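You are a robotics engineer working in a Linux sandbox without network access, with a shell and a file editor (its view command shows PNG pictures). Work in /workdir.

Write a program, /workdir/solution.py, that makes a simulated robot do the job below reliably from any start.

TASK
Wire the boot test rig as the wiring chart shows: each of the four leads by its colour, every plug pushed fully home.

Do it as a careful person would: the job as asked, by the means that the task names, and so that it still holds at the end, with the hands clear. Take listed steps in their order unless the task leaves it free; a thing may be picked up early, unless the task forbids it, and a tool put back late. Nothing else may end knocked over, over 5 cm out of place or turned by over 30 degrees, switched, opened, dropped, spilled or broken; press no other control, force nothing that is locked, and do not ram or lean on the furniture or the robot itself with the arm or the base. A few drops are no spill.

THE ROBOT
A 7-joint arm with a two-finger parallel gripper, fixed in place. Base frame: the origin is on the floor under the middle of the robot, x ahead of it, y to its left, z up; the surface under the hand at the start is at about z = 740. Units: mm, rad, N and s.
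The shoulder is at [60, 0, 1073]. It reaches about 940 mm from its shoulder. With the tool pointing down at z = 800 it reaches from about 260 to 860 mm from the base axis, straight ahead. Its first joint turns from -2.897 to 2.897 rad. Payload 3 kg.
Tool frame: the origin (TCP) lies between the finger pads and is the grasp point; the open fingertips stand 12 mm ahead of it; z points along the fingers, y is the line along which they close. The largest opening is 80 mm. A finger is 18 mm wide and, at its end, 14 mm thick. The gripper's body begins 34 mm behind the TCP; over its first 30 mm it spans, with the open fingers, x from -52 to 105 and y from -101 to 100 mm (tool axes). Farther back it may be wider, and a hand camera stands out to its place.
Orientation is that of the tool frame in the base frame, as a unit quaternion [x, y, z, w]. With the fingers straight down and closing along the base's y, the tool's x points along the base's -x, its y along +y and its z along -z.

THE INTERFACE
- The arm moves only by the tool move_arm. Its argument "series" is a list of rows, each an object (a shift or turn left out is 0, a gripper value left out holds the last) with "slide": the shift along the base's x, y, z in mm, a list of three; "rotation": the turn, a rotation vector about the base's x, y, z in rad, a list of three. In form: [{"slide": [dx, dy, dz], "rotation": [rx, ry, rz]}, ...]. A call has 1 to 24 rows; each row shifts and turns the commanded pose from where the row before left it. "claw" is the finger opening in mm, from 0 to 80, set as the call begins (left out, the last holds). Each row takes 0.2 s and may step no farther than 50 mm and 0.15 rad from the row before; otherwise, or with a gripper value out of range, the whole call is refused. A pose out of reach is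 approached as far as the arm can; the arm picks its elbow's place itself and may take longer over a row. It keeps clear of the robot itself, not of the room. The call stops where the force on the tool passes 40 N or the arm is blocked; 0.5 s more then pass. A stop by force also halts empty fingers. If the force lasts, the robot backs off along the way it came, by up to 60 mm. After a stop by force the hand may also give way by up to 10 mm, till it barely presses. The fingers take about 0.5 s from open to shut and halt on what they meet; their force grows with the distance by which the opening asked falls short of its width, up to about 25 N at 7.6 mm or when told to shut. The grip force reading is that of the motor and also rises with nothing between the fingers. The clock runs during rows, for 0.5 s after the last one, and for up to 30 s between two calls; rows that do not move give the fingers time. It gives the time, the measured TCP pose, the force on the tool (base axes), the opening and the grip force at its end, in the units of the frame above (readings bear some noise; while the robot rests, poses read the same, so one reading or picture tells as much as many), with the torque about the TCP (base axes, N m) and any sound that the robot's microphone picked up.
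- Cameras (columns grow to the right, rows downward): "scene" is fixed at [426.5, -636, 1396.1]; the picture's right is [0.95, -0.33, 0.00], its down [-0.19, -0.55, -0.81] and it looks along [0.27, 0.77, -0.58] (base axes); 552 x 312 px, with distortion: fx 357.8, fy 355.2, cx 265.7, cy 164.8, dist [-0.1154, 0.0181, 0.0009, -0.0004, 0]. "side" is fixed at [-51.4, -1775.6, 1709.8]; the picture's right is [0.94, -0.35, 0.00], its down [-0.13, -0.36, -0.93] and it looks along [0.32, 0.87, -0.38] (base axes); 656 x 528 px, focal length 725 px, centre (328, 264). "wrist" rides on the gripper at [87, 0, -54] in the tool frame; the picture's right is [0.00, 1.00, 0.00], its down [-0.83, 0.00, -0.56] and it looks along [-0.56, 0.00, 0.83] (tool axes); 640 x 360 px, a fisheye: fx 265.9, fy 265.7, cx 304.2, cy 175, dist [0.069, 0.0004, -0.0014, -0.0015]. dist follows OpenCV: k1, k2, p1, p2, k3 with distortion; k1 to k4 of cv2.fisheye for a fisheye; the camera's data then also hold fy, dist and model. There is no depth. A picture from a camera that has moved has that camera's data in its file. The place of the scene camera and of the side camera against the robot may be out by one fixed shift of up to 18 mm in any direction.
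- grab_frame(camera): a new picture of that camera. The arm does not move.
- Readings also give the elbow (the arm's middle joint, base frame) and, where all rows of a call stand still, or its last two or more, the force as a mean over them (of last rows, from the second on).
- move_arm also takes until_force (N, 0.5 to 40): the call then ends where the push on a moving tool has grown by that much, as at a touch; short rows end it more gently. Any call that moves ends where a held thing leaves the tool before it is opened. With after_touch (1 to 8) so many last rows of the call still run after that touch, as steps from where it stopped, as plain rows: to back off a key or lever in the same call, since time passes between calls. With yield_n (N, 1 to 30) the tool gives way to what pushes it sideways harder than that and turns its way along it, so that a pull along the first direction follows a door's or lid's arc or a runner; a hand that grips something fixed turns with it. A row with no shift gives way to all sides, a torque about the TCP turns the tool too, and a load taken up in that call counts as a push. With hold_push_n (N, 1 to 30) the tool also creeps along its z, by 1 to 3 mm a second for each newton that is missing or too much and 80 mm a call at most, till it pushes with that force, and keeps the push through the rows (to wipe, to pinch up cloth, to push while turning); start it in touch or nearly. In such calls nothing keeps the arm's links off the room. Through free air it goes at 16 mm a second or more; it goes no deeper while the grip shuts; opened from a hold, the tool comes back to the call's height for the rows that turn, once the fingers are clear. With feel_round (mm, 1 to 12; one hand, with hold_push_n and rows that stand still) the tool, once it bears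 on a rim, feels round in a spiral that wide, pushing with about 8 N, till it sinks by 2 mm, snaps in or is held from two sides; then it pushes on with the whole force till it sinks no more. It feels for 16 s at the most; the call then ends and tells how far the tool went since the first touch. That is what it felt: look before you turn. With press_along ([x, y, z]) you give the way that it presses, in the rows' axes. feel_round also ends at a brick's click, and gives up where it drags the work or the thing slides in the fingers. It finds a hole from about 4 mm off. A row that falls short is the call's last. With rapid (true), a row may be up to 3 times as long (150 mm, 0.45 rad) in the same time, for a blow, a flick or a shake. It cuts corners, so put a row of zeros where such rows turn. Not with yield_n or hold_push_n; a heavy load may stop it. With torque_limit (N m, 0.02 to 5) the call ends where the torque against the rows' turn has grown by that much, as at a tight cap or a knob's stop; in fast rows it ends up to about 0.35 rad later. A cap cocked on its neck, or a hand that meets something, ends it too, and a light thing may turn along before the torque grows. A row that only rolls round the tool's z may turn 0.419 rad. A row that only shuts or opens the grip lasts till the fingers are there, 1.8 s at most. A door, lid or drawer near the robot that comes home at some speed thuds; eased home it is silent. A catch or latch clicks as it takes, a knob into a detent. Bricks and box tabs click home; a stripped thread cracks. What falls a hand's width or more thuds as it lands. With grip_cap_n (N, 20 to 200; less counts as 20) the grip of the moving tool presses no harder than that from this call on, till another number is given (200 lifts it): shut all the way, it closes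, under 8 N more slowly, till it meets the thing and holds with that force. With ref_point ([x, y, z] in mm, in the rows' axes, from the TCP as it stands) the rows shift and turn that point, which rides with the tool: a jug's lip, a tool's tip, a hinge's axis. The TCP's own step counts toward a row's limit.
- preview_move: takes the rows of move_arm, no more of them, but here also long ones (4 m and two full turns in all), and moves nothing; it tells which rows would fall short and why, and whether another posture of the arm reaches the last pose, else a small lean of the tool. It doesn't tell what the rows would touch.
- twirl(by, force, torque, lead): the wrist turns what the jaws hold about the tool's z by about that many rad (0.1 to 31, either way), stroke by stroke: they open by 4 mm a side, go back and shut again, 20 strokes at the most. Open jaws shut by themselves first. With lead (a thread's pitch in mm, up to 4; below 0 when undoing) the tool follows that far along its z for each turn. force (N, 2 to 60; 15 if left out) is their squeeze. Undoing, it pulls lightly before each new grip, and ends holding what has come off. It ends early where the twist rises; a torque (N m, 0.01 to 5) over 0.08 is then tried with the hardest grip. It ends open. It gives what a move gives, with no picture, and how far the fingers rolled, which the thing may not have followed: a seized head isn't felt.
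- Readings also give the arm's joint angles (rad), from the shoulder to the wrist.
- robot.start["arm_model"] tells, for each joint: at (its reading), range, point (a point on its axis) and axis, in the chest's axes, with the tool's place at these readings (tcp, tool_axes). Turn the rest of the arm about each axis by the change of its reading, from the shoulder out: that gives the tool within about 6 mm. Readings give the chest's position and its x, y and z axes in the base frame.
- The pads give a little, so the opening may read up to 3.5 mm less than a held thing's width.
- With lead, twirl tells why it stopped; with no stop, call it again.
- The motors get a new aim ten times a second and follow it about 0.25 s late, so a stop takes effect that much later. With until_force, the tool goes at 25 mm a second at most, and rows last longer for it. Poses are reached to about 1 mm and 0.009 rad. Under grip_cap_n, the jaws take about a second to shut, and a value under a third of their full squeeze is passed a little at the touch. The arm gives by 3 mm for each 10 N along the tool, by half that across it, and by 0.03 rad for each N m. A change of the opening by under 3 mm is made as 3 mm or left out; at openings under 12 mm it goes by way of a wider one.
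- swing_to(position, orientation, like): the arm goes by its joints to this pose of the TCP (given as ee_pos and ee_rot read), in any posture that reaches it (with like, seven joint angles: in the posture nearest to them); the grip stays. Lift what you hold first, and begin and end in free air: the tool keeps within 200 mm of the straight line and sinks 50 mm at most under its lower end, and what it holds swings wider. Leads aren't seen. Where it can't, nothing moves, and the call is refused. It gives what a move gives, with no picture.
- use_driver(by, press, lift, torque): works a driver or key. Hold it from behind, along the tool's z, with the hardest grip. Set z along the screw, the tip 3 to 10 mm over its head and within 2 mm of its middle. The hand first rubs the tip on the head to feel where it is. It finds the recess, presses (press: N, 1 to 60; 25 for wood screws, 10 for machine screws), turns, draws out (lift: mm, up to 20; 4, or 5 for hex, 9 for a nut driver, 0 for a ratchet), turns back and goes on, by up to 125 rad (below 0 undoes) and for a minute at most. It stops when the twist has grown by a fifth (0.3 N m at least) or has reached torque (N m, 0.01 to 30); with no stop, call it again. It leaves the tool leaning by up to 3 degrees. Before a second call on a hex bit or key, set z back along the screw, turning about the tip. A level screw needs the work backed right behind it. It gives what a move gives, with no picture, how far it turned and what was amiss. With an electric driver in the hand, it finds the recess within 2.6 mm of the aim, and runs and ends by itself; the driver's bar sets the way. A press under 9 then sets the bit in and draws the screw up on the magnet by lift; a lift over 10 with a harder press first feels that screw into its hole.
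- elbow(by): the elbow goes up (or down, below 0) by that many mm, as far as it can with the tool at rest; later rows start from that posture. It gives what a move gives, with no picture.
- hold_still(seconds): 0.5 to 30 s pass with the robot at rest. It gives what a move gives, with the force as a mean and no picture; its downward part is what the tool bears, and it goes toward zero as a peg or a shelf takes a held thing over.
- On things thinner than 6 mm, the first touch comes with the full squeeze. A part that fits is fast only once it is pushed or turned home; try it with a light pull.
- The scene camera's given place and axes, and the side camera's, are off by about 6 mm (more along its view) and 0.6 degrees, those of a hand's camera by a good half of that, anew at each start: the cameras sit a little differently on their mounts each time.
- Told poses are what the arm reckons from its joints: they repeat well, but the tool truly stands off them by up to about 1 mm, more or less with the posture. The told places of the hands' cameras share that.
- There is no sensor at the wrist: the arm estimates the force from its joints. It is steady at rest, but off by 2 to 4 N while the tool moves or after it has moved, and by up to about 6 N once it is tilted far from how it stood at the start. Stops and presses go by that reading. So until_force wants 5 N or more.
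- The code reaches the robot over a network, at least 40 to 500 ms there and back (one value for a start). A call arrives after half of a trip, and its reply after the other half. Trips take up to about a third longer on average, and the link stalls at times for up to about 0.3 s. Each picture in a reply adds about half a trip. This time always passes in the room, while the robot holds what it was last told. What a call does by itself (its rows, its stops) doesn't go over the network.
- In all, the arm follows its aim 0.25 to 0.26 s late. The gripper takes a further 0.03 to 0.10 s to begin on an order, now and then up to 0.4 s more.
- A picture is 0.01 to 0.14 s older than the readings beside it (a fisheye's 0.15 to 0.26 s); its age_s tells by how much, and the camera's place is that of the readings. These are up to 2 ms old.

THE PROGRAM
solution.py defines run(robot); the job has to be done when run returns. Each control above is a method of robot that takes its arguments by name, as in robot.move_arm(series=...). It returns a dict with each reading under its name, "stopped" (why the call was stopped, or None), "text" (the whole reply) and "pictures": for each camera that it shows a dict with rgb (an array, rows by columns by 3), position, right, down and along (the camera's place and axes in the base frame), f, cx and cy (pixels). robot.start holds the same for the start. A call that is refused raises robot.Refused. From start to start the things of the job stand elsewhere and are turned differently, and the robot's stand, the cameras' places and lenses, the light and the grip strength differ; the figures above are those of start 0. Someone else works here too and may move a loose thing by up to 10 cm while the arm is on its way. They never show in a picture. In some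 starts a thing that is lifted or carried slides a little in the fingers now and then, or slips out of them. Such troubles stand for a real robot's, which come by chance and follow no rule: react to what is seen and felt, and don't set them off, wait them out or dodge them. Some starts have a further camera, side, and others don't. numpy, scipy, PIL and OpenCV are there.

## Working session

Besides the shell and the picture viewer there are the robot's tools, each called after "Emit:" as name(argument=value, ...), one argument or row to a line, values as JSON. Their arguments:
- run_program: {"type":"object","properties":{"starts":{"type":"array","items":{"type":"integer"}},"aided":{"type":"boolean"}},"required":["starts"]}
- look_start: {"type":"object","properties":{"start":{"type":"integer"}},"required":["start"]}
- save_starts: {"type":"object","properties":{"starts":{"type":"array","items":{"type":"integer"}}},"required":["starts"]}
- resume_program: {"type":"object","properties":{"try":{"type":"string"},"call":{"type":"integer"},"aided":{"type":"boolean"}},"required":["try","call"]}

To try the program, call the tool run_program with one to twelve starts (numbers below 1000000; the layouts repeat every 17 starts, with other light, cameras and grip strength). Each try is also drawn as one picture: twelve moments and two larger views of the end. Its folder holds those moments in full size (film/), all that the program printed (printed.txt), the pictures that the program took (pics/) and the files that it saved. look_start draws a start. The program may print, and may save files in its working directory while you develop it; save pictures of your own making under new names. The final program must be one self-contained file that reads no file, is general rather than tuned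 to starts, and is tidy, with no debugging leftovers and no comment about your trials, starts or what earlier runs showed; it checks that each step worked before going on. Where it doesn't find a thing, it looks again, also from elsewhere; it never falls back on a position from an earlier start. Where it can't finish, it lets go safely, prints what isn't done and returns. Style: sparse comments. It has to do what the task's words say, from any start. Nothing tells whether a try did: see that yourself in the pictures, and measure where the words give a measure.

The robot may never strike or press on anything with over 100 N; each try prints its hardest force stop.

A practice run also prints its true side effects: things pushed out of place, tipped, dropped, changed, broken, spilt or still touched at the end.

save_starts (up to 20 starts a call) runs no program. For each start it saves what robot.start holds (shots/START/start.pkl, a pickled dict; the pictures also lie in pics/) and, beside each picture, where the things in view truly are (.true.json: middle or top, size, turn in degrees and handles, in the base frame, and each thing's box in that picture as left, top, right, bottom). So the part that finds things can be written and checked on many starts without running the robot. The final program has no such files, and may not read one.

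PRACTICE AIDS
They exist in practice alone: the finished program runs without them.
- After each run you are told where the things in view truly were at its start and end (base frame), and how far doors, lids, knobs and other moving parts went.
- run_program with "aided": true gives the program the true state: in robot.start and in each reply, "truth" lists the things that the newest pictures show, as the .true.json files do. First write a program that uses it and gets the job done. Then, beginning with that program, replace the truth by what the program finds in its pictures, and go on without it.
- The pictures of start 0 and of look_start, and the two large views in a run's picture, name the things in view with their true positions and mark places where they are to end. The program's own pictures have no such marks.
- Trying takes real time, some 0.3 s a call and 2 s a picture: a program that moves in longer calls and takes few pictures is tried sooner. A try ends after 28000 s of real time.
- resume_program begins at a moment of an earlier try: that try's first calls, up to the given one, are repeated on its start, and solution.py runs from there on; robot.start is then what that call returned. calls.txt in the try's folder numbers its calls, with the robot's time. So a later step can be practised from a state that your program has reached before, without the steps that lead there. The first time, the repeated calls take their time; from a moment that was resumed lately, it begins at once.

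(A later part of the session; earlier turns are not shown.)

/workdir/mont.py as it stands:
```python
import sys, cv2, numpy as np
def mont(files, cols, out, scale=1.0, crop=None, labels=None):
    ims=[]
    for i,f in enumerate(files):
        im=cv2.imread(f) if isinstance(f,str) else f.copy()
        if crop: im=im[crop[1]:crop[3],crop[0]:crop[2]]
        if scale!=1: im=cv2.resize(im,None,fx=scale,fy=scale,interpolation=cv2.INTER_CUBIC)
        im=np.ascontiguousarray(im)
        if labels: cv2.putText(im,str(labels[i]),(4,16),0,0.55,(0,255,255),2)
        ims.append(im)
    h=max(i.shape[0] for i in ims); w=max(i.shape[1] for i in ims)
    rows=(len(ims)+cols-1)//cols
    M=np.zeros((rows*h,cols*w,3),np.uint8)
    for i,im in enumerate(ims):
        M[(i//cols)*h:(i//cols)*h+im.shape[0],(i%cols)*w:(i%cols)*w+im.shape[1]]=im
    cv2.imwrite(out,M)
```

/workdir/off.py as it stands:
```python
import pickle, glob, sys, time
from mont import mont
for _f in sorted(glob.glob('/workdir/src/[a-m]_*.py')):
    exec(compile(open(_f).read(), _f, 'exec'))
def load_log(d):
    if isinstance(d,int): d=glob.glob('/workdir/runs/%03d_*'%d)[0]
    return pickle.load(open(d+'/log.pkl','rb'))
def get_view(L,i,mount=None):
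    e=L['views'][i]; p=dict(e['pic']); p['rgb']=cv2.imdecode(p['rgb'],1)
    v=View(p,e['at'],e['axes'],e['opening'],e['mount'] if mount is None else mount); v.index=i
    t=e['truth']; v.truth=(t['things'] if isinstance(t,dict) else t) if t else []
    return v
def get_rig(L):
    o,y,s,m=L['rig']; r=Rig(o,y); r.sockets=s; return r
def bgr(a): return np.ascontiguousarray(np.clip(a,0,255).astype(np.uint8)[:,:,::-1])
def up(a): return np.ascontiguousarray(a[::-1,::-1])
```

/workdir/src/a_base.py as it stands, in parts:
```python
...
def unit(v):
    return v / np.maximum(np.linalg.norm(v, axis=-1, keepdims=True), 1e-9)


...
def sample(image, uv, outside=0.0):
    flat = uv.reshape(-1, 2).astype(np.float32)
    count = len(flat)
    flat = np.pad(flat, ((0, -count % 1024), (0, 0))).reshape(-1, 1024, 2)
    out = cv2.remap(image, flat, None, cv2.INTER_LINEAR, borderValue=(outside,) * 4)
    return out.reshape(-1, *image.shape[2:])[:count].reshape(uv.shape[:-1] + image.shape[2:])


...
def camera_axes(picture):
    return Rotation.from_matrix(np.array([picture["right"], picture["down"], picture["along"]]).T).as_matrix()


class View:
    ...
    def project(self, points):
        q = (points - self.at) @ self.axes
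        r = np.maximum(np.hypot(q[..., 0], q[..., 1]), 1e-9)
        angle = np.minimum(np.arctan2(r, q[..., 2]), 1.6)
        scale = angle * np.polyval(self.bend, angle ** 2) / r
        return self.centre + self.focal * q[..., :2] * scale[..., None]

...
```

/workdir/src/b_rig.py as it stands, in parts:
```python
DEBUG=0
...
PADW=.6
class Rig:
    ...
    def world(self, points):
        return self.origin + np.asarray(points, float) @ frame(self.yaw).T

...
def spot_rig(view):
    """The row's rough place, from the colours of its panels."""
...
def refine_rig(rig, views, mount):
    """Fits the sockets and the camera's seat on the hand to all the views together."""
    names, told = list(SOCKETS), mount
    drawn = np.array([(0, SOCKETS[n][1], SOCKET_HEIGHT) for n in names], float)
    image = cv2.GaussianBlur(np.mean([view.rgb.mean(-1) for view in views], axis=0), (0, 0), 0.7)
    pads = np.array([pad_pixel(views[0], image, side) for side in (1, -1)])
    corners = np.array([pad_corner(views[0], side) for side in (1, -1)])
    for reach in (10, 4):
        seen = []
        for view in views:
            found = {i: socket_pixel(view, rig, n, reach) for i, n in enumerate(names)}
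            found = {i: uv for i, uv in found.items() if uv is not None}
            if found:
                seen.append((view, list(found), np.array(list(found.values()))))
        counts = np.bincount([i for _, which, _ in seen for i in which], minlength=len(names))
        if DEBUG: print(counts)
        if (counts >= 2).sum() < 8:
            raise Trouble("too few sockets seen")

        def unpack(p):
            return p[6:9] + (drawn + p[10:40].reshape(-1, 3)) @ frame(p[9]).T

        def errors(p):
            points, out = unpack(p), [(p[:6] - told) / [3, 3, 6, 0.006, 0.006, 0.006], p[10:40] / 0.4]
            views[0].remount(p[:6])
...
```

View /workdir/v/a.png

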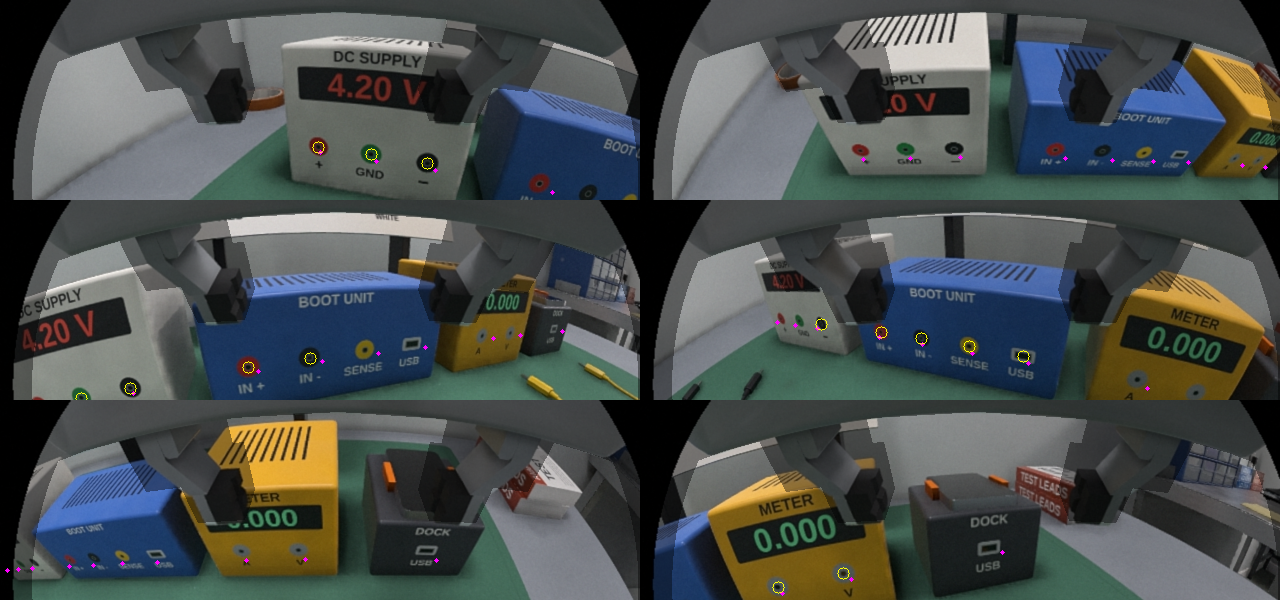

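```bash
cd /workdir; python3 - <<'E'
s=open('src/b_rig.py').read()
s=s.replace("DEBUG=0\n","").replace("        if DEBUG: print(counts)\n","")
s=s.replace("for reach in (10, 4):","for reach in (20, 4):")
s=s.replace("        if (counts >= 2).sum() < 8:","        if (counts >= 2).sum() < (6 if reach > 4 else len(names)):")
s=s.replace("PADW=.6\n","").replace("/ PADW","/ 0.6")
open('src/b_rig.py','w').write(s)
E
cat > t8.py <<'E'
from off import *
for d in sorted(glob.glob('runs/00[89]_*')+glob.glob('runs/010_*')):
    L=load_log(d);e=L['views'][0]; m0=np.append((e['pic']['position']-e['at'])@camera_axes(e['pic']),np.zeros(3))
    V=[get_view(L,i,m0) for i in range(7)]
    rig,m=spot_rig(V[0]); r2,mt2=refine_rig(rig,V[1:],m0); print(d[-2:],r2.origin.round(1),end=' ')
    L['rig']=(r2.origin,r2.yaw,r2.sockets,mt2)
    for e_ in L['views']: e_['mount']=mt2
    pickle.dump(L,open(d+'/log.pkl','wb'))
ims=[]
for d in ['runs/008_start0','runs/010_start27','runs/009_start22']:
    L=load_log(d); rig=get_rig(L)
    x,y=np.meshgrid(np.arange(110,-340,-1.),np.arange(440,-560,-1.),indexing='ij')
    P=rig.world(np.stack([x,y,0*x+4],-1))
    acc=np.zeros(x.shape+(3,));best=np.zeros(x.shape)
    for i in range(7,11):
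        v=get_view(L,i); uv=v.project(P); w=sample(v.clear,uv)*unit(v.at-P)[...,2]
        m=w>best; acc[m]=sample(v.rgb,uv)[m]; best=np.maximum(best,w)
    ims.append(bgr(acc))
mont(ims,1,'v/a.png')
E
python3 t8.py
```

```text
t0 [780.5 155.  743.3] 12 [730.4 254.9 741.8] t4 [730.4 255.  741.9] 18 [730.5 255.2 742. ] 19 [730.3 255.  741.9] 20 [730.5 204.6 742. ] 22 [730.4 205.2 741.9] 23 [781.1 154.6 742.6] 24 [730.5 254.2 741.4] 25 [730.3 254.9 741.7] 26 [730.3 255.6 741.9] 27 [780.2 154.7 741.5] 28 [731.4 203.4 742.4] 30 [780.7 155.1 742. ] 31 [730.2 155.1 741.8] 32 [730.2 255.5 741.7] 33 [730.2 255.1 741.3] 
```

View /workdir/v/a.png

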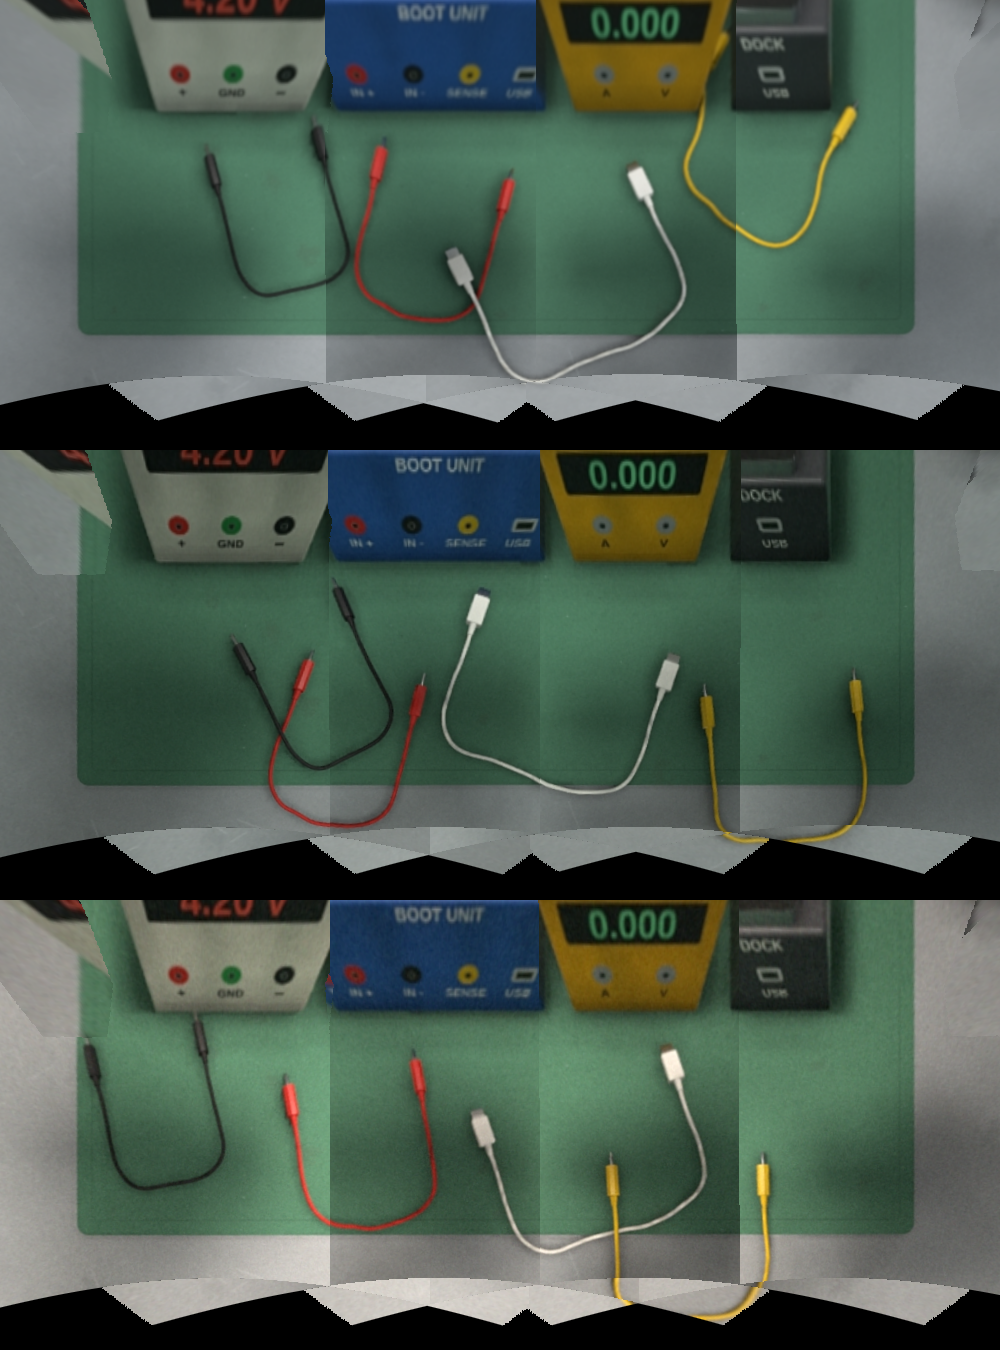

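```bash
cd /workdir && ls && cat build.sh && cat src/a_base.py
```

```text
__pycache__
build.sh
exp_base.py
geo.py
mont.py
off.py
pics
runs
shots
show.py
solution.py
src
start0
t1.py
t2.py
t3.py
t4.py
t5.py
t6.py
t7.py
t8.py
v
#!/bin/bash
cd /workdir; cat "$@" > solution.py; python3 -m py_compile solution.py
"""Wire the boot test rig: find the sockets and the leads, then plug in every end."""
import itertools

import cv2
import numpy as np
from scipy import ndimage
from scipy.optimize import least_squares
from scipy.spatial.transform import Rotation

UP = np.array([0.0, 0.0, 1.0])

# The rig's frame: origin on the mat under the middle of the boot unit's panel,
# x into the instruments, y to the left. Lengths in mm.
MAT_LEVEL = 742.0
SOCKET_HEIGHT = 42.0
# name: (middle y, width, height, depth, panel colour)
UNITS = {
    "supply": (211, 146, 120, 135, (160, 165, 150)),
    "boot": (0, 205, 90, 125, (28, 65, 125)),
    "meter": (-195, 122, 108, 130, (150, 112, 15)),
    "dock": (-340, 98, 72, 125, (40, 45, 47)),
}
# name: (unit, y, colour of the surround)
SOCKETS = {
    "supply +": ("supply", 256, (160, 35, 30)),
    "supply GND": ("supply", 211, (35, 130, 55)),
    "supply -": ("supply", 166, (30, 32, 34)),
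    "boot IN+": ("boot", 72, (160, 35, 30)),
    "boot IN-": ("boot", 24, (30, 32, 34)),
    "boot SENSE": ("boot", -24, (175, 155, 25)),
    "boot USB": ("boot", -72, (150, 160, 165)),
    "meter A": ("meter", -168, (115, 125, 120)),
    "meter V": ("meter", -222, (115, 125, 120)),
    "dock USB": ("dock", -340, (150, 160, 165)),
}
CHART = {
    "red": ("supply +", "boot IN+"),
    "black": ("supply -", "boot IN-"),
    "yellow": ("boot SENSE", "meter V"),
    "white": ("boot USB", "dock USB"),
}
MAT_COLOUR = (55, 100, 75)


class Trouble(Exception):
    """A step did not work."""


def unit(v):
    return v / np.maximum(np.linalg.norm(v, axis=-1, keepdims=True), 1e-9)


def wrap(angle):
    return (angle + np.pi) % (2 * np.pi) - np.pi


def heading(yaw):
    return np.array([np.cos(yaw), np.sin(yaw), 0.0])


def frame(yaw, pitch=0.0, roll=0.0):
    """Axes with x along the heading; a positive pitch raises x."""
    return Rotation.from_euler("ZYX", [yaw, -pitch, roll]).as_matrix()


def tool_axes(yaw, pitch):
    """Fingers down, swung towards the heading by pitch, with the camera trailing."""
    return frame(yaw, pitch) * [-1, 1, -1]


def box_points(lo, hi, n=2):
    return np.array(list(itertools.product(*(np.linspace(a, b, n) for a, b in zip(lo, hi)))))


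def sample(image, uv, outside=0.0):
    flat = uv.reshape(-1, 2).astype(np.float32)
    count = len(flat)
    flat = np.pad(flat, ((0, -count % 1024), (0, 0))).reshape(-1, 1024, 2)
    out = cv2.remap(image, flat, None, cv2.INTER_LINEAR, borderValue=(outside,) * 4)
    return out.reshape(-1, *image.shape[2:])[:count].reshape(uv.shape[:-1] + image.shape[2:])


def tint(rgb):
    """Two colour ratios and the brightness, in logarithms."""
    c = np.log(np.asarray(rgb, np.float32) + 12)
    return np.stack([c[..., 0] - c[..., 1], c[..., 2] - c[..., 1], 0.5 * c.mean(-1)], -1)


def camera_axes(picture):
    return Rotation.from_matrix(np.array([picture["right"], picture["down"], picture["along"]]).T).as_matrix()


class View:
    """A picture of the fisheye wrist camera, with its geometry."""

    def __init__(self, picture, tool_at, tool, opening, mount):
        self.rgb = np.asarray(picture["rgb"], np.float32)
        self.focal = np.array([picture["f"], picture.get("fy", picture["f"])])
        self.centre = np.array([picture["cx"], picture["cy"]])
        self.bend = np.append(np.asarray(picture["dist"], float)[3::-1], 1.0)
        self.told_axes = camera_axes(picture)
        self.tool_at, self.tool, self.opening = tool_at, tool, opening
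        self.remount(mount)
        self.clear = self.unhidden()

    def remount(self, mount):
        self.at = self.tool_at + self.told_axes @ mount[:3]
        self.axes = self.told_axes @ Rotation.from_rotvec(mount[3:]).as_matrix()

    def project(self, points):
        q = (points - self.at) @ self.axes
        r = np.maximum(np.hypot(q[..., 0], q[..., 1]), 1e-9)
        angle = np.minimum(np.arctan2(r, q[..., 2]), 1.6)
        scale = angle * np.polyval(self.bend, angle ** 2) / r
        return self.centre + self.focal * q[..., :2] * scale[..., None]

    def outline(self, mask, points, value):
        hull = cv2.convexHull(np.round(self.project(points)).astype(np.int32))
        cv2.fillConvexPoly(mask, hull, value)

    def unhidden(self):
        """1 where the picture shows the room rather than the hand or the lens's rim."""
        rows, cols = np.indices(self.rgb.shape[:2])
        mask = (np.hypot(cols - self.centre[0], rows - self.centre[1]) < 1.14 * self.focal[0]).astype(np.float32)
        gap = self.opening / 2
        parts = [box_points((-22, y, -56), (22, y + 26, -31)) for y in range(-104, 104, 26)]
        for side in (1, -1):
            parts.append(box_points((-10, gap - 3.5, -9), (10.5, gap + 17, 14), 3) * [1, side, 1])
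            parts.append(box_points((-12, gap + 2, -36), (13, gap + 31, -6), 3) * [1, side, 1])
        for part in parts:
            self.outline(mask, self.tool_at + part @ self.tool.T, 0)
        return mask


class Arm:
    """Moves by absolute poses and keeps track of the commanded one."""

    def __init__(self, robot):
        self.robot = robot
        self.reading = robot.start
        self.aim_at, self.aim = self.at, self.axes
        # The camera's offset from the TCP and its turn, in its own told axes.
        picture = robot.grab_frame(camera="wrist")["pictures"]["wrist"]
        self.mount = np.append((picture["position"] - self.at) @ camera_axes(picture), np.zeros(3))

    @property
    def at(self):
        return np.array(self.reading["ee_pos"], float)

    @property
    def axes(self):
        return Rotation.from_quat(self.reading["ee_rot"]).as_matrix()

    @property
    def opening(self):
        return self.reading["gripper_width"]

    def heard(self, sound):
        return any(line.startswith("heard") and sound in line for line in self.reading["text"].splitlines())

    def rows_to(self, poses, step):
        rows, at, axes = [], self.aim_at, self.aim
        for goal, goal_axes in poses:
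            goal_axes = axes if goal_axes is None else goal_axes
            shift = goal - at
            turn = Rotation.from_matrix(goal_axes @ axes.T).as_rotvec()
            count = int(np.ceil(max(np.linalg.norm(shift) / step, np.linalg.norm(turn) / 0.12, 1)))
            rows += [{"slide": (shift / count).tolist(), "rotation": (turn / count).tolist()}] * count
            at, axes = goal, goal_axes
        return rows

    def send(self, rows, **options):
        """Runs the rows; False if they were stopped or fell short."""
        for first in range(0, len(rows), 24):
            part = rows[first:first + 24]
            self.reading = self.robot.move_arm(series=part, **options)
            for row in part:
                self.aim_at = self.aim_at + row["slide"]
                self.aim = Rotation.from_rotvec(row["rotation"]).as_matrix() @ self.aim
            miss = np.linalg.norm(self.aim_at - self.at)
            skew = Rotation.from_matrix(self.aim @ self.axes.T).magnitude()
            if self.reading["stopped"] or miss > 6 or skew > 0.05:
                self.aim_at = self.at
                if skew > 0.015:
                    self.aim = self.axes
                return False
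        return True

    def through(self, poses, step=40, rest=1, **options):
        return self.send(self.rows_to(poses, step) + self.still(rest), **options)

    def go(self, at, axes=None, **options):
        return self.through([(np.asarray(at, float), axes)], **options)

    def shift(self, by, **options):
        return self.go(self.aim_at + by, **options)

    def still(self, count):
        return [{"slide": [0.0] * 3, "rotation": [0.0] * 3}] * count

    def grip(self, opening):
        self.send(self.still(2), claw=float(opening))

    def look(self):
        picture = self.robot.grab_frame(camera="wrist")["pictures"]["wrist"]
        return View(picture, self.at, self.axes, self.opening, self.mount)
```

```bash
cd /workdir && cat src/b_rig.py src/z_dev.py src/x_collect.py off.py mont.py
```

```text
PAD_CORNER = np.array([7.5, 10.0, -3.9])


class Rig:
    """The place of the row of instruments and of each socket."""

    def __init__(self, origin, yaw):
        self.origin, self.yaw = np.asarray(origin, float), yaw
        self.sockets = {name: self.world((0, y, SOCKET_HEIGHT)) for name, (_, y, _) in SOCKETS.items()}

    def world(self, points):
        return self.origin + np.asarray(points, float) @ frame(self.yaw).T

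    def local(self, points):
        return (np.asarray(points, float) - self.origin) @ frame(self.yaw)


def panel_samples():
    points, colours = [], []
    for owner, y, colour in SOCKETS.values():
        for a in np.arange(6) * np.pi / 3:
            points += [(0, y + r * np.cos(a), SOCKET_HEIGHT + 0.9 * r * np.sin(a)) for r in (6, 14)]
            colours += [colour, UNITS[owner][4]]
    for middle, width, _, _, colour in UNITS.values():
        for y in middle + np.linspace(-1, 1, 7) * (width / 2 - 6):
            points += [(0, y, 7), (0, y, 58), (-9, y, 0)]
            colours += [colour, colour, MAT_COLOUR]
    return np.array(points, float), tint(colours)


def rig_mismatch(view, image, places):
    points, colours = panel_samples()
    costs = []
    for chunk in np.array_split(places, len(places) // 1000 + 1):
        x, y, yaw = chunk.T
        c, s = np.cos(yaw)[:, None], np.sin(yaw)[:, None]
        world = np.stack([x[:, None] + c * points[:, 0] - s * points[:, 1],
                          y[:, None] + s * points[:, 0] + c * points[:, 1],
                          np.broadcast_to(MAT_LEVEL + points[:, 2], (len(x), len(points)))], -1)
        error = sample(image, view.project(world), 9.0) - colours
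        error[..., 2] -= np.clip(np.median(error[..., 2], axis=1), -0.4, 0.4)[:, None]
        costs.append(np.minimum(np.linalg.norm(error, axis=-1), 0.7).mean(1))
    return np.concatenate(costs)


def spot_rig(view):
    """The row's rough place, from the colours of its panels."""
    image = tint(view.rgb)
    image[view.clear == 0] = 9.0
    ranges = [np.arange(560, 960, 12), np.arange(-250, 550, 16), np.radians(np.arange(-12, 13, 4))]
    for steps in ((3, 4, 0.017), (1, 1.3, 0.005), None):
        places = np.array(list(itertools.product(*ranges)))
        costs = rig_mismatch(view, image, places)
        best = places[costs.argmin()]
        if steps:
            ranges = [b + s * np.arange(-5, 6) for b, s in zip(best, steps)]
    return Rig((best[0], best[1], MAT_LEVEL), best[2]), costs.min()


def socket_pixel(view, rig, name, reach):
    """Where the picture shows the middle of a socket, or None."""
    owner, _, colour = SOCKETS[name]
    middle, pitch = rig.sockets[name], 0.4
    sight = middle - view.at
    if unit(sight) @ heading(rig.yaw) < 0.42 or np.linalg.norm(sight) > 380:
        return None
    across = heading(rig.yaw + np.pi / 2)
    size = 30 + int(reach / pitch)
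    down, side = np.mgrid[-size:size + 1, -size:size + 1] * pitch
    uv = view.project(middle + side[..., None] * across + down[..., None] * UP)
    if sample(view.clear, uv[size - 30:size + 31:5, size - 30:size + 31:5]).min() < 1:
        return None
    v, u = np.abs(np.mgrid[-29:30, -29:30] * pitch)
    if "USB" in name:
        outer, inner = np.maximum(u - 10, v - 6), np.maximum(u - 6.7, v - 3.1)
    else:
        outer, inner = np.hypot(u, v) - 8.5, np.hypot(u, v) - 2.3
    model = np.array(UNITS[owner][4], float)
    for edge, paint in ((outer, colour), (inner, (25, 28, 28))):
        cover = np.clip(0.5 - edge / 1.2, 0, 1)[..., None]
        model = model * (1 - cover) + cover * np.array(paint)
    match = cv2.matchTemplate(np.sqrt(sample(view.rgb, uv)), np.sqrt(model).astype(np.float32), cv2.TM_CCOEFF_NORMED)
    row, col = np.unravel_index(match.argmax(), match.shape)
    if match[row, col] < 0.7 or not (0 < row < len(match) - 1 and 0 < col < len(match) - 1):
        return None
    peak = [i + 0.5 * (a - c) / (a - 2 * b + c) - (len(match) - 1) / 2
            for i, (a, b, c) in ((col, match[row, col - 1:col + 2]), (row, match[row - 1:row + 2, col]))]
    return view.project(middle + pitch * (peak[0] * across + peak[1] * UP))


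def pad_corner(view, side):
    """The corner where a dark pad meets its light finger, as a point in space."""
    corner = (PAD_CORNER + [0, view.opening / 2, 0]) * [1, side, 1] + [0, 0.5, 0]
    return view.tool_at + view.tool @ corner


def pad_pixel(view, image, side):
    corner = pad_corner(view, side)
    middle = view.project(corner)
    light, dark = [], []
    for way in (-view.tool[:, 0], view.tool[:, 2]):
        edge = view.project(corner + np.linspace(1.5, 13, 14)[:, None] * way)
        normal = unit(edge[-1] - edge[0])[::-1] * [1, -1]
        normal *= np.sign(normal[0]) * side
        light.append(edge + 1.3 * normal)
        dark.append(edge - 1.3 * normal)
    best = np.zeros(2)
    for reach, step in ((30, 1), (1, 0.1)):
        shifts = best + box_points((-reach, -reach), (reach, reach), int(2 * reach / step) + 1)
        bright, dim = (sample(image, np.array(p) + shifts[:, None, None]) for p in (light, dark))
        best = shifts[np.sqrt(np.maximum(bright - dim, 0)).mean(-1).prod(-1).argmax()]
    return middle + best


def refine_rig(rig, views, mount):
    """Fits the sockets and the camera's seat on the hand to all the views together."""
    names, told = list(SOCKETS), mount
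    drawn = np.array([(0, SOCKETS[n][1], SOCKET_HEIGHT) for n in names], float)
    image = cv2.GaussianBlur(np.mean([view.rgb.mean(-1) for view in views], axis=0), (0, 0), 0.7)
    pads = np.array([pad_pixel(views[0], image, side) for side in (1, -1)])
    corners = np.array([pad_corner(views[0], side) for side in (1, -1)])
    for reach in (20, 4):
        seen = []
        for view in views:
            found = {i: socket_pixel(view, rig, n, reach) for i, n in enumerate(names)}
            found = {i: uv for i, uv in found.items() if uv is not None}
            if found:
                seen.append((view, list(found), np.array(list(found.values()))))
        counts = np.bincount([i for _, which, _ in seen for i in which], minlength=len(names))
        if (counts >= 2).sum() < (6 if reach > 4 else len(names)):
            raise Trouble("too few sockets seen")

        def unpack(p):
            return p[6:9] + (drawn + p[10:40].reshape(-1, 3)) @ frame(p[9]).T

        def errors(p):
            points, out = unpack(p), [(p[:6] - told) / [3, 3, 6, 0.006, 0.006, 0.006], p[10:40] / 0.4]
            views[0].remount(p[:6])
            miss = (views[0].project(corners) - pads).ravel() / 0.6
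            out.append(miss / (1 + (miss / 3) ** 2) ** 0.25)
            for (view, which, uv), wobble in zip(seen, p[40:].reshape(-1, 6)):
                view.remount(p[:6] + wobble)
                miss = (view.project(points[which]) - uv).ravel() / 0.25
                out += [miss / (1 + (miss / 3) ** 2) ** 0.25, wobble[:3] / 0.35, wobble[3:] / 0.001]
            return np.concatenate(out)

        start = np.concatenate([mount, rig.origin, [rig.yaw], np.zeros(30 + 6 * len(seen))])
        fit = least_squares(errors, start, x_scale="jac", max_nfev=25).x
        mount, rig = fit[:6], Rig(fit[6:9], fit[9])
        rig.sockets = dict(zip(names, unpack(fit)))
        for view in views:
            view.remount(mount)
    return rig, mount


def find_rig(arm):
    # Hand places in the rig's frame, with heading and pitch in degrees.
    close_ups = [(-80, 215, 115, 18, 22), (-65, 150, 160, 0, 0), (-80, 40, 110, -20, 26),
                 (-85, -60, 125, 20, 18), (-65, -250, 160, 0, 0), (-80, -290, 115, -20, 22)]
    for x, y, z in ((480, 120, 1000), (440, 280, 1040), (440, -60, 1040), (520, 120, 960)):
        arm.through([(np.array([*arm.aim_at[:2], max(arm.aim_at[2], 960)]), None),
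                     (np.array([x, y, z], float), tool_axes(0, np.radians(18)))], claw=80.0)
        rig, mismatch = spot_rig(arm.look())
        if mismatch > 0.47:
            continue
        views = []
        for *at, yaw, pitch in close_ups:
            arm.go(rig.world(at), tool_axes(rig.yaw + np.radians(yaw), np.radians(pitch)), rest=2)
            views.append(arm.look())
        try:
            rig, arm.mount = refine_rig(rig, views, arm.mount)
            return rig
        except Trouble as trouble:
            print(trouble)
    raise Trouble("the instruments were not found")




# ---- development wrapper ----
import pickle as _pk, time as _tm, traceback as _tb
_LOG = []
def dbg(*a):
    with open('out.txt', 'a') as f:
        f.write(' '.join(str(np.round(x, 2)) if isinstance(x, (np.ndarray, float, np.floating)) else str(x) for x in a) + '\n')
_look, _send = Arm.look, Arm.send
def _dlook(self):
    r = self.robot.grab_frame(camera="wrist")
    p = dict(r["pictures"]["wrist"])
    v = View(p, self.at, self.axes, self.opening, self.mount)
    v.index = len(_LOG)
    v.truth = r.get('truth')
    p['rgb'] = cv2.imencode('.png', np.ascontiguousarray(p['rgb']))[1]
    _LOG.append(dict(pic=p, at=self.at, axes=self.axes, opening=self.opening, mount=self.mount.copy(), truth=r.get('truth'), time=self.reading['time']))
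    dbg('      look', v.index)
    return v
def _dsend(self, rows, **o):
    ok = _send(self, rows, **o)
    l = self.reading
    extra = [x[:110] for x in l['text'].split('\n') if not x.startswith(('time', 'ee_', 'wrist_force', 'moment', 'gripper_', 'joint', 'elbow', 'chest', 'mean'))]
    e = Rotation.from_matrix(self.axes * [-1, 1, -1]).as_euler('ZYX', degrees=True).round(0)
    dbg('      move t', l['time'], l['ee_pos'], e * [1, -1, 1], 'F', l['wrist_force'], 'w', l['gripper_width'], l['gripper_force'], ok, o, extra, 'q', np.array(l['joint angles']).round(1).tolist())
    return ok
Arm.look, Arm.send = _dlook, _dsend
_run = run
_EXTRA = {}
def run(robot):
    t = _tm.time()
    try:
        _run(robot)
    except Exception:
        dbg(_tb.format_exc())
        raise
    finally:
        _pk.dump(dict(views=_LOG, **_EXTRA), open('log.pkl', 'wb'))
        dbg('real', _tm.time() - t, 'cpu', _tm.process_time())
def run(robot):
    arm = Arm(robot)
    rig = find_rig(arm)
    _EXTRA['rig'] = (rig.origin, rig.yaw, rig.sockets, arm.mount)
    dbg('rig', rig.origin, np.degrees(rig.yaw), arm.mount[:3], np.degrees(arm.mount[3:]))
    for y in (-400, -200, 0, 220):
        arm.go(rig.world((-130, y, 190)), tool_axes(0, np.radians(-12)), claw=80.0)
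        v = arm.look()
    plugs = {}
    for e in _LOG[-4:]:
        t = e['truth']
        for p in (t['things'] if isinstance(t, dict) else t):
            if 'plug' in p['name']:
                plugs[tuple(p['centre'])] = p
    for c in sorted(plugs, key=lambda c: -c[1]):
        yaw = np.radians(plugs[c]['yaw'] + 90)
        at = np.array(c) + [0, 0, 75] + 10 * heading(yaw)
        if rig.local(at)[0] > -70:
            at += np.array([-70 - rig.local(at)[0], 0, 0]); yaw = 0
        if not arm.go(at, tool_axes(yaw * .5, np.radians(10)), claw=30.0):
            dbg('short')
        arm.look()
import pickle, glob, sys, time
from mont import mont
for _f in sorted(glob.glob('/workdir/src/[a-m]_*.py')):
    exec(compile(open(_f).read(), _f, 'exec'))
def load_log(d):
    if isinstance(d,int): d=glob.glob('/workdir/runs/%03d_*'%d)[0]
    return pickle.load(open(d+'/log.pkl','rb'))
def get_view(L,i,mount=None):
    e=L['views'][i]; p=dict(e['pic']); p['rgb']=cv2.imdecode(p['rgb'],1)
    v=View(p,e['at'],e['axes'],e['opening'],e['mount'] if mount is None else mount); v.index=i
    t=e['truth']; v.truth=(t['things'] if isinstance(t,dict) else t) if t else []
    return v
def get_rig(L):
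    o,y,s,m=L['rig']; r=Rig(o,y); r.sockets=s; return r
def bgr(a): return np.ascontiguousarray(np.clip(a,0,255).astype(np.uint8)[:,:,::-1])
def up(a): return np.ascontiguousarray(a[::-1,::-1])
import sys, cv2, numpy as np
def mont(files, cols, out, scale=1.0, crop=None, labels=None):
    ims=[]
    for i,f in enumerate(files):
        im=cv2.imread(f) if isinstance(f,str) else f.copy()
        if crop: im=im[crop[1]:crop[3],crop[0]:crop[2]]
        if scale!=1: im=cv2.resize(im,None,fx=scale,fy=scale,interpolation=cv2.INTER_CUBIC)
        im=np.ascontiguousarray(im)
        if labels: cv2.putText(im,str(labels[i]),(4,16),0,0.55,(0,255,255),2)
        ims.append(im)
    h=max(i.shape[0] for i in ims); w=max(i.shape[1] for i in ims)
    rows=(len(ims)+cols-1)//cols
    M=np.zeros((rows*h,cols*w,3),np.uint8)
    for i,im in enumerate(ims):
        M[(i//cols)*h:(i//cols)*h+im.shape[0],(i%cols)*w:(i%cols)*w+im.shape[1]]=im
    cv2.imwrite(out,M)
```

View /workdir/start0/pics/000_scene.png

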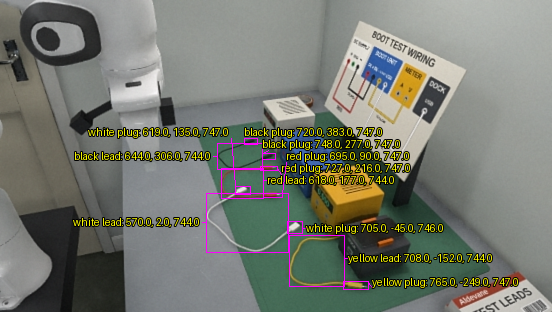

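```bash
cd /workdir && cat t8.py | head -50; cat > t9.py <<'E'
from off import *
import sys
dirs=sorted(glob.glob('runs/00[89]_*')+glob.glob('runs/010_*'),key=lambda d:int(d.split('start')[1])%17)
def ortho(views,rig,z=5,res=1.0,xr=(-320,120),yr=(-480,400)):
    xs=np.arange(xr[1],xr[0],-res); ys=np.arange(yr[1],yr[0],-res)
    X,Y=np.meshgrid(xs,ys,indexing='ij'); P=rig.world(np.stack([X,Y,np.full_like(X,z)],-1))
    out=np.zeros(X.shape+(3,),np.float32); best=np.full(X.shape,-9.)
    for v in views:
        uv=v.project(P); c=sample(v.clear,uv); w=unit(v.at-P)[...,2]*(c>0.99)-(c<=0.99)*9
        im=sample(v.rgb,uv); m=w>best; out[m]=im[m]; best[m]=w[m]
    return out
if __name__=='__main__':
  ims=[];lab=[]
  for d in dirs:
    L=load_log(d); rig=get_rig(L); vs=[get_view(L,i) for i in range(7,11)]
    ims.append(bgr(ortho(vs,rig)*1.3)); lab.append(int(d.split('start')[1])%17)
  for k in range(3):
    mont(ims[6*k:6*k+6],2,'v/o%d.png'%k,0.8,labels=lab[6*k:6*k+6])
E
python3 t9.py
```

```text
from off import *
for d in sorted(glob.glob('runs/00[89]_*')+glob.glob('runs/010_*')):
    L=load_log(d);e=L['views'][0]; m0=np.append((e['pic']['position']-e['at'])@camera_axes(e['pic']),np.zeros(3))
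    V=[get_view(L,i,m0) for i in range(7)]
    rig,m=spot_rig(V[0]); r2,mt2=refine_rig(rig,V[1:],m0); print(d[-2:],r2.origin.round(1),end=' ')
    L['rig']=(r2.origin,r2.yaw,r2.sockets,mt2)
    for e_ in L['views']: e_['mount']=mt2
    pickle.dump(L,open(d+'/log.pkl','wb'))
ims=[]
for d in ['runs/008_start0','runs/010_start27','runs/009_start22']:
    L=load_log(d); rig=get_rig(L)
    x,y=np.meshgrid(np.arange(110,-340,-1.),np.arange(440,-560,-1.),indexing='ij')
    P=rig.world(np.stack([x,y,0*x+4],-1))
    acc=np.zeros(x.shape+(3,));best=np.zeros(x.shape)
    for i in range(7,11):
        v=get_view(L,i); uv=v.project(P); w=sample(v.clear,uv)*unit(v.at-P)[...,2]
        m=w>best; acc[m]=sample(v.rgb,uv)[m]; best=np.maximum(best,w)
    ims.append(bgr(acc))
mont(ims,1,'v/a.png')
```

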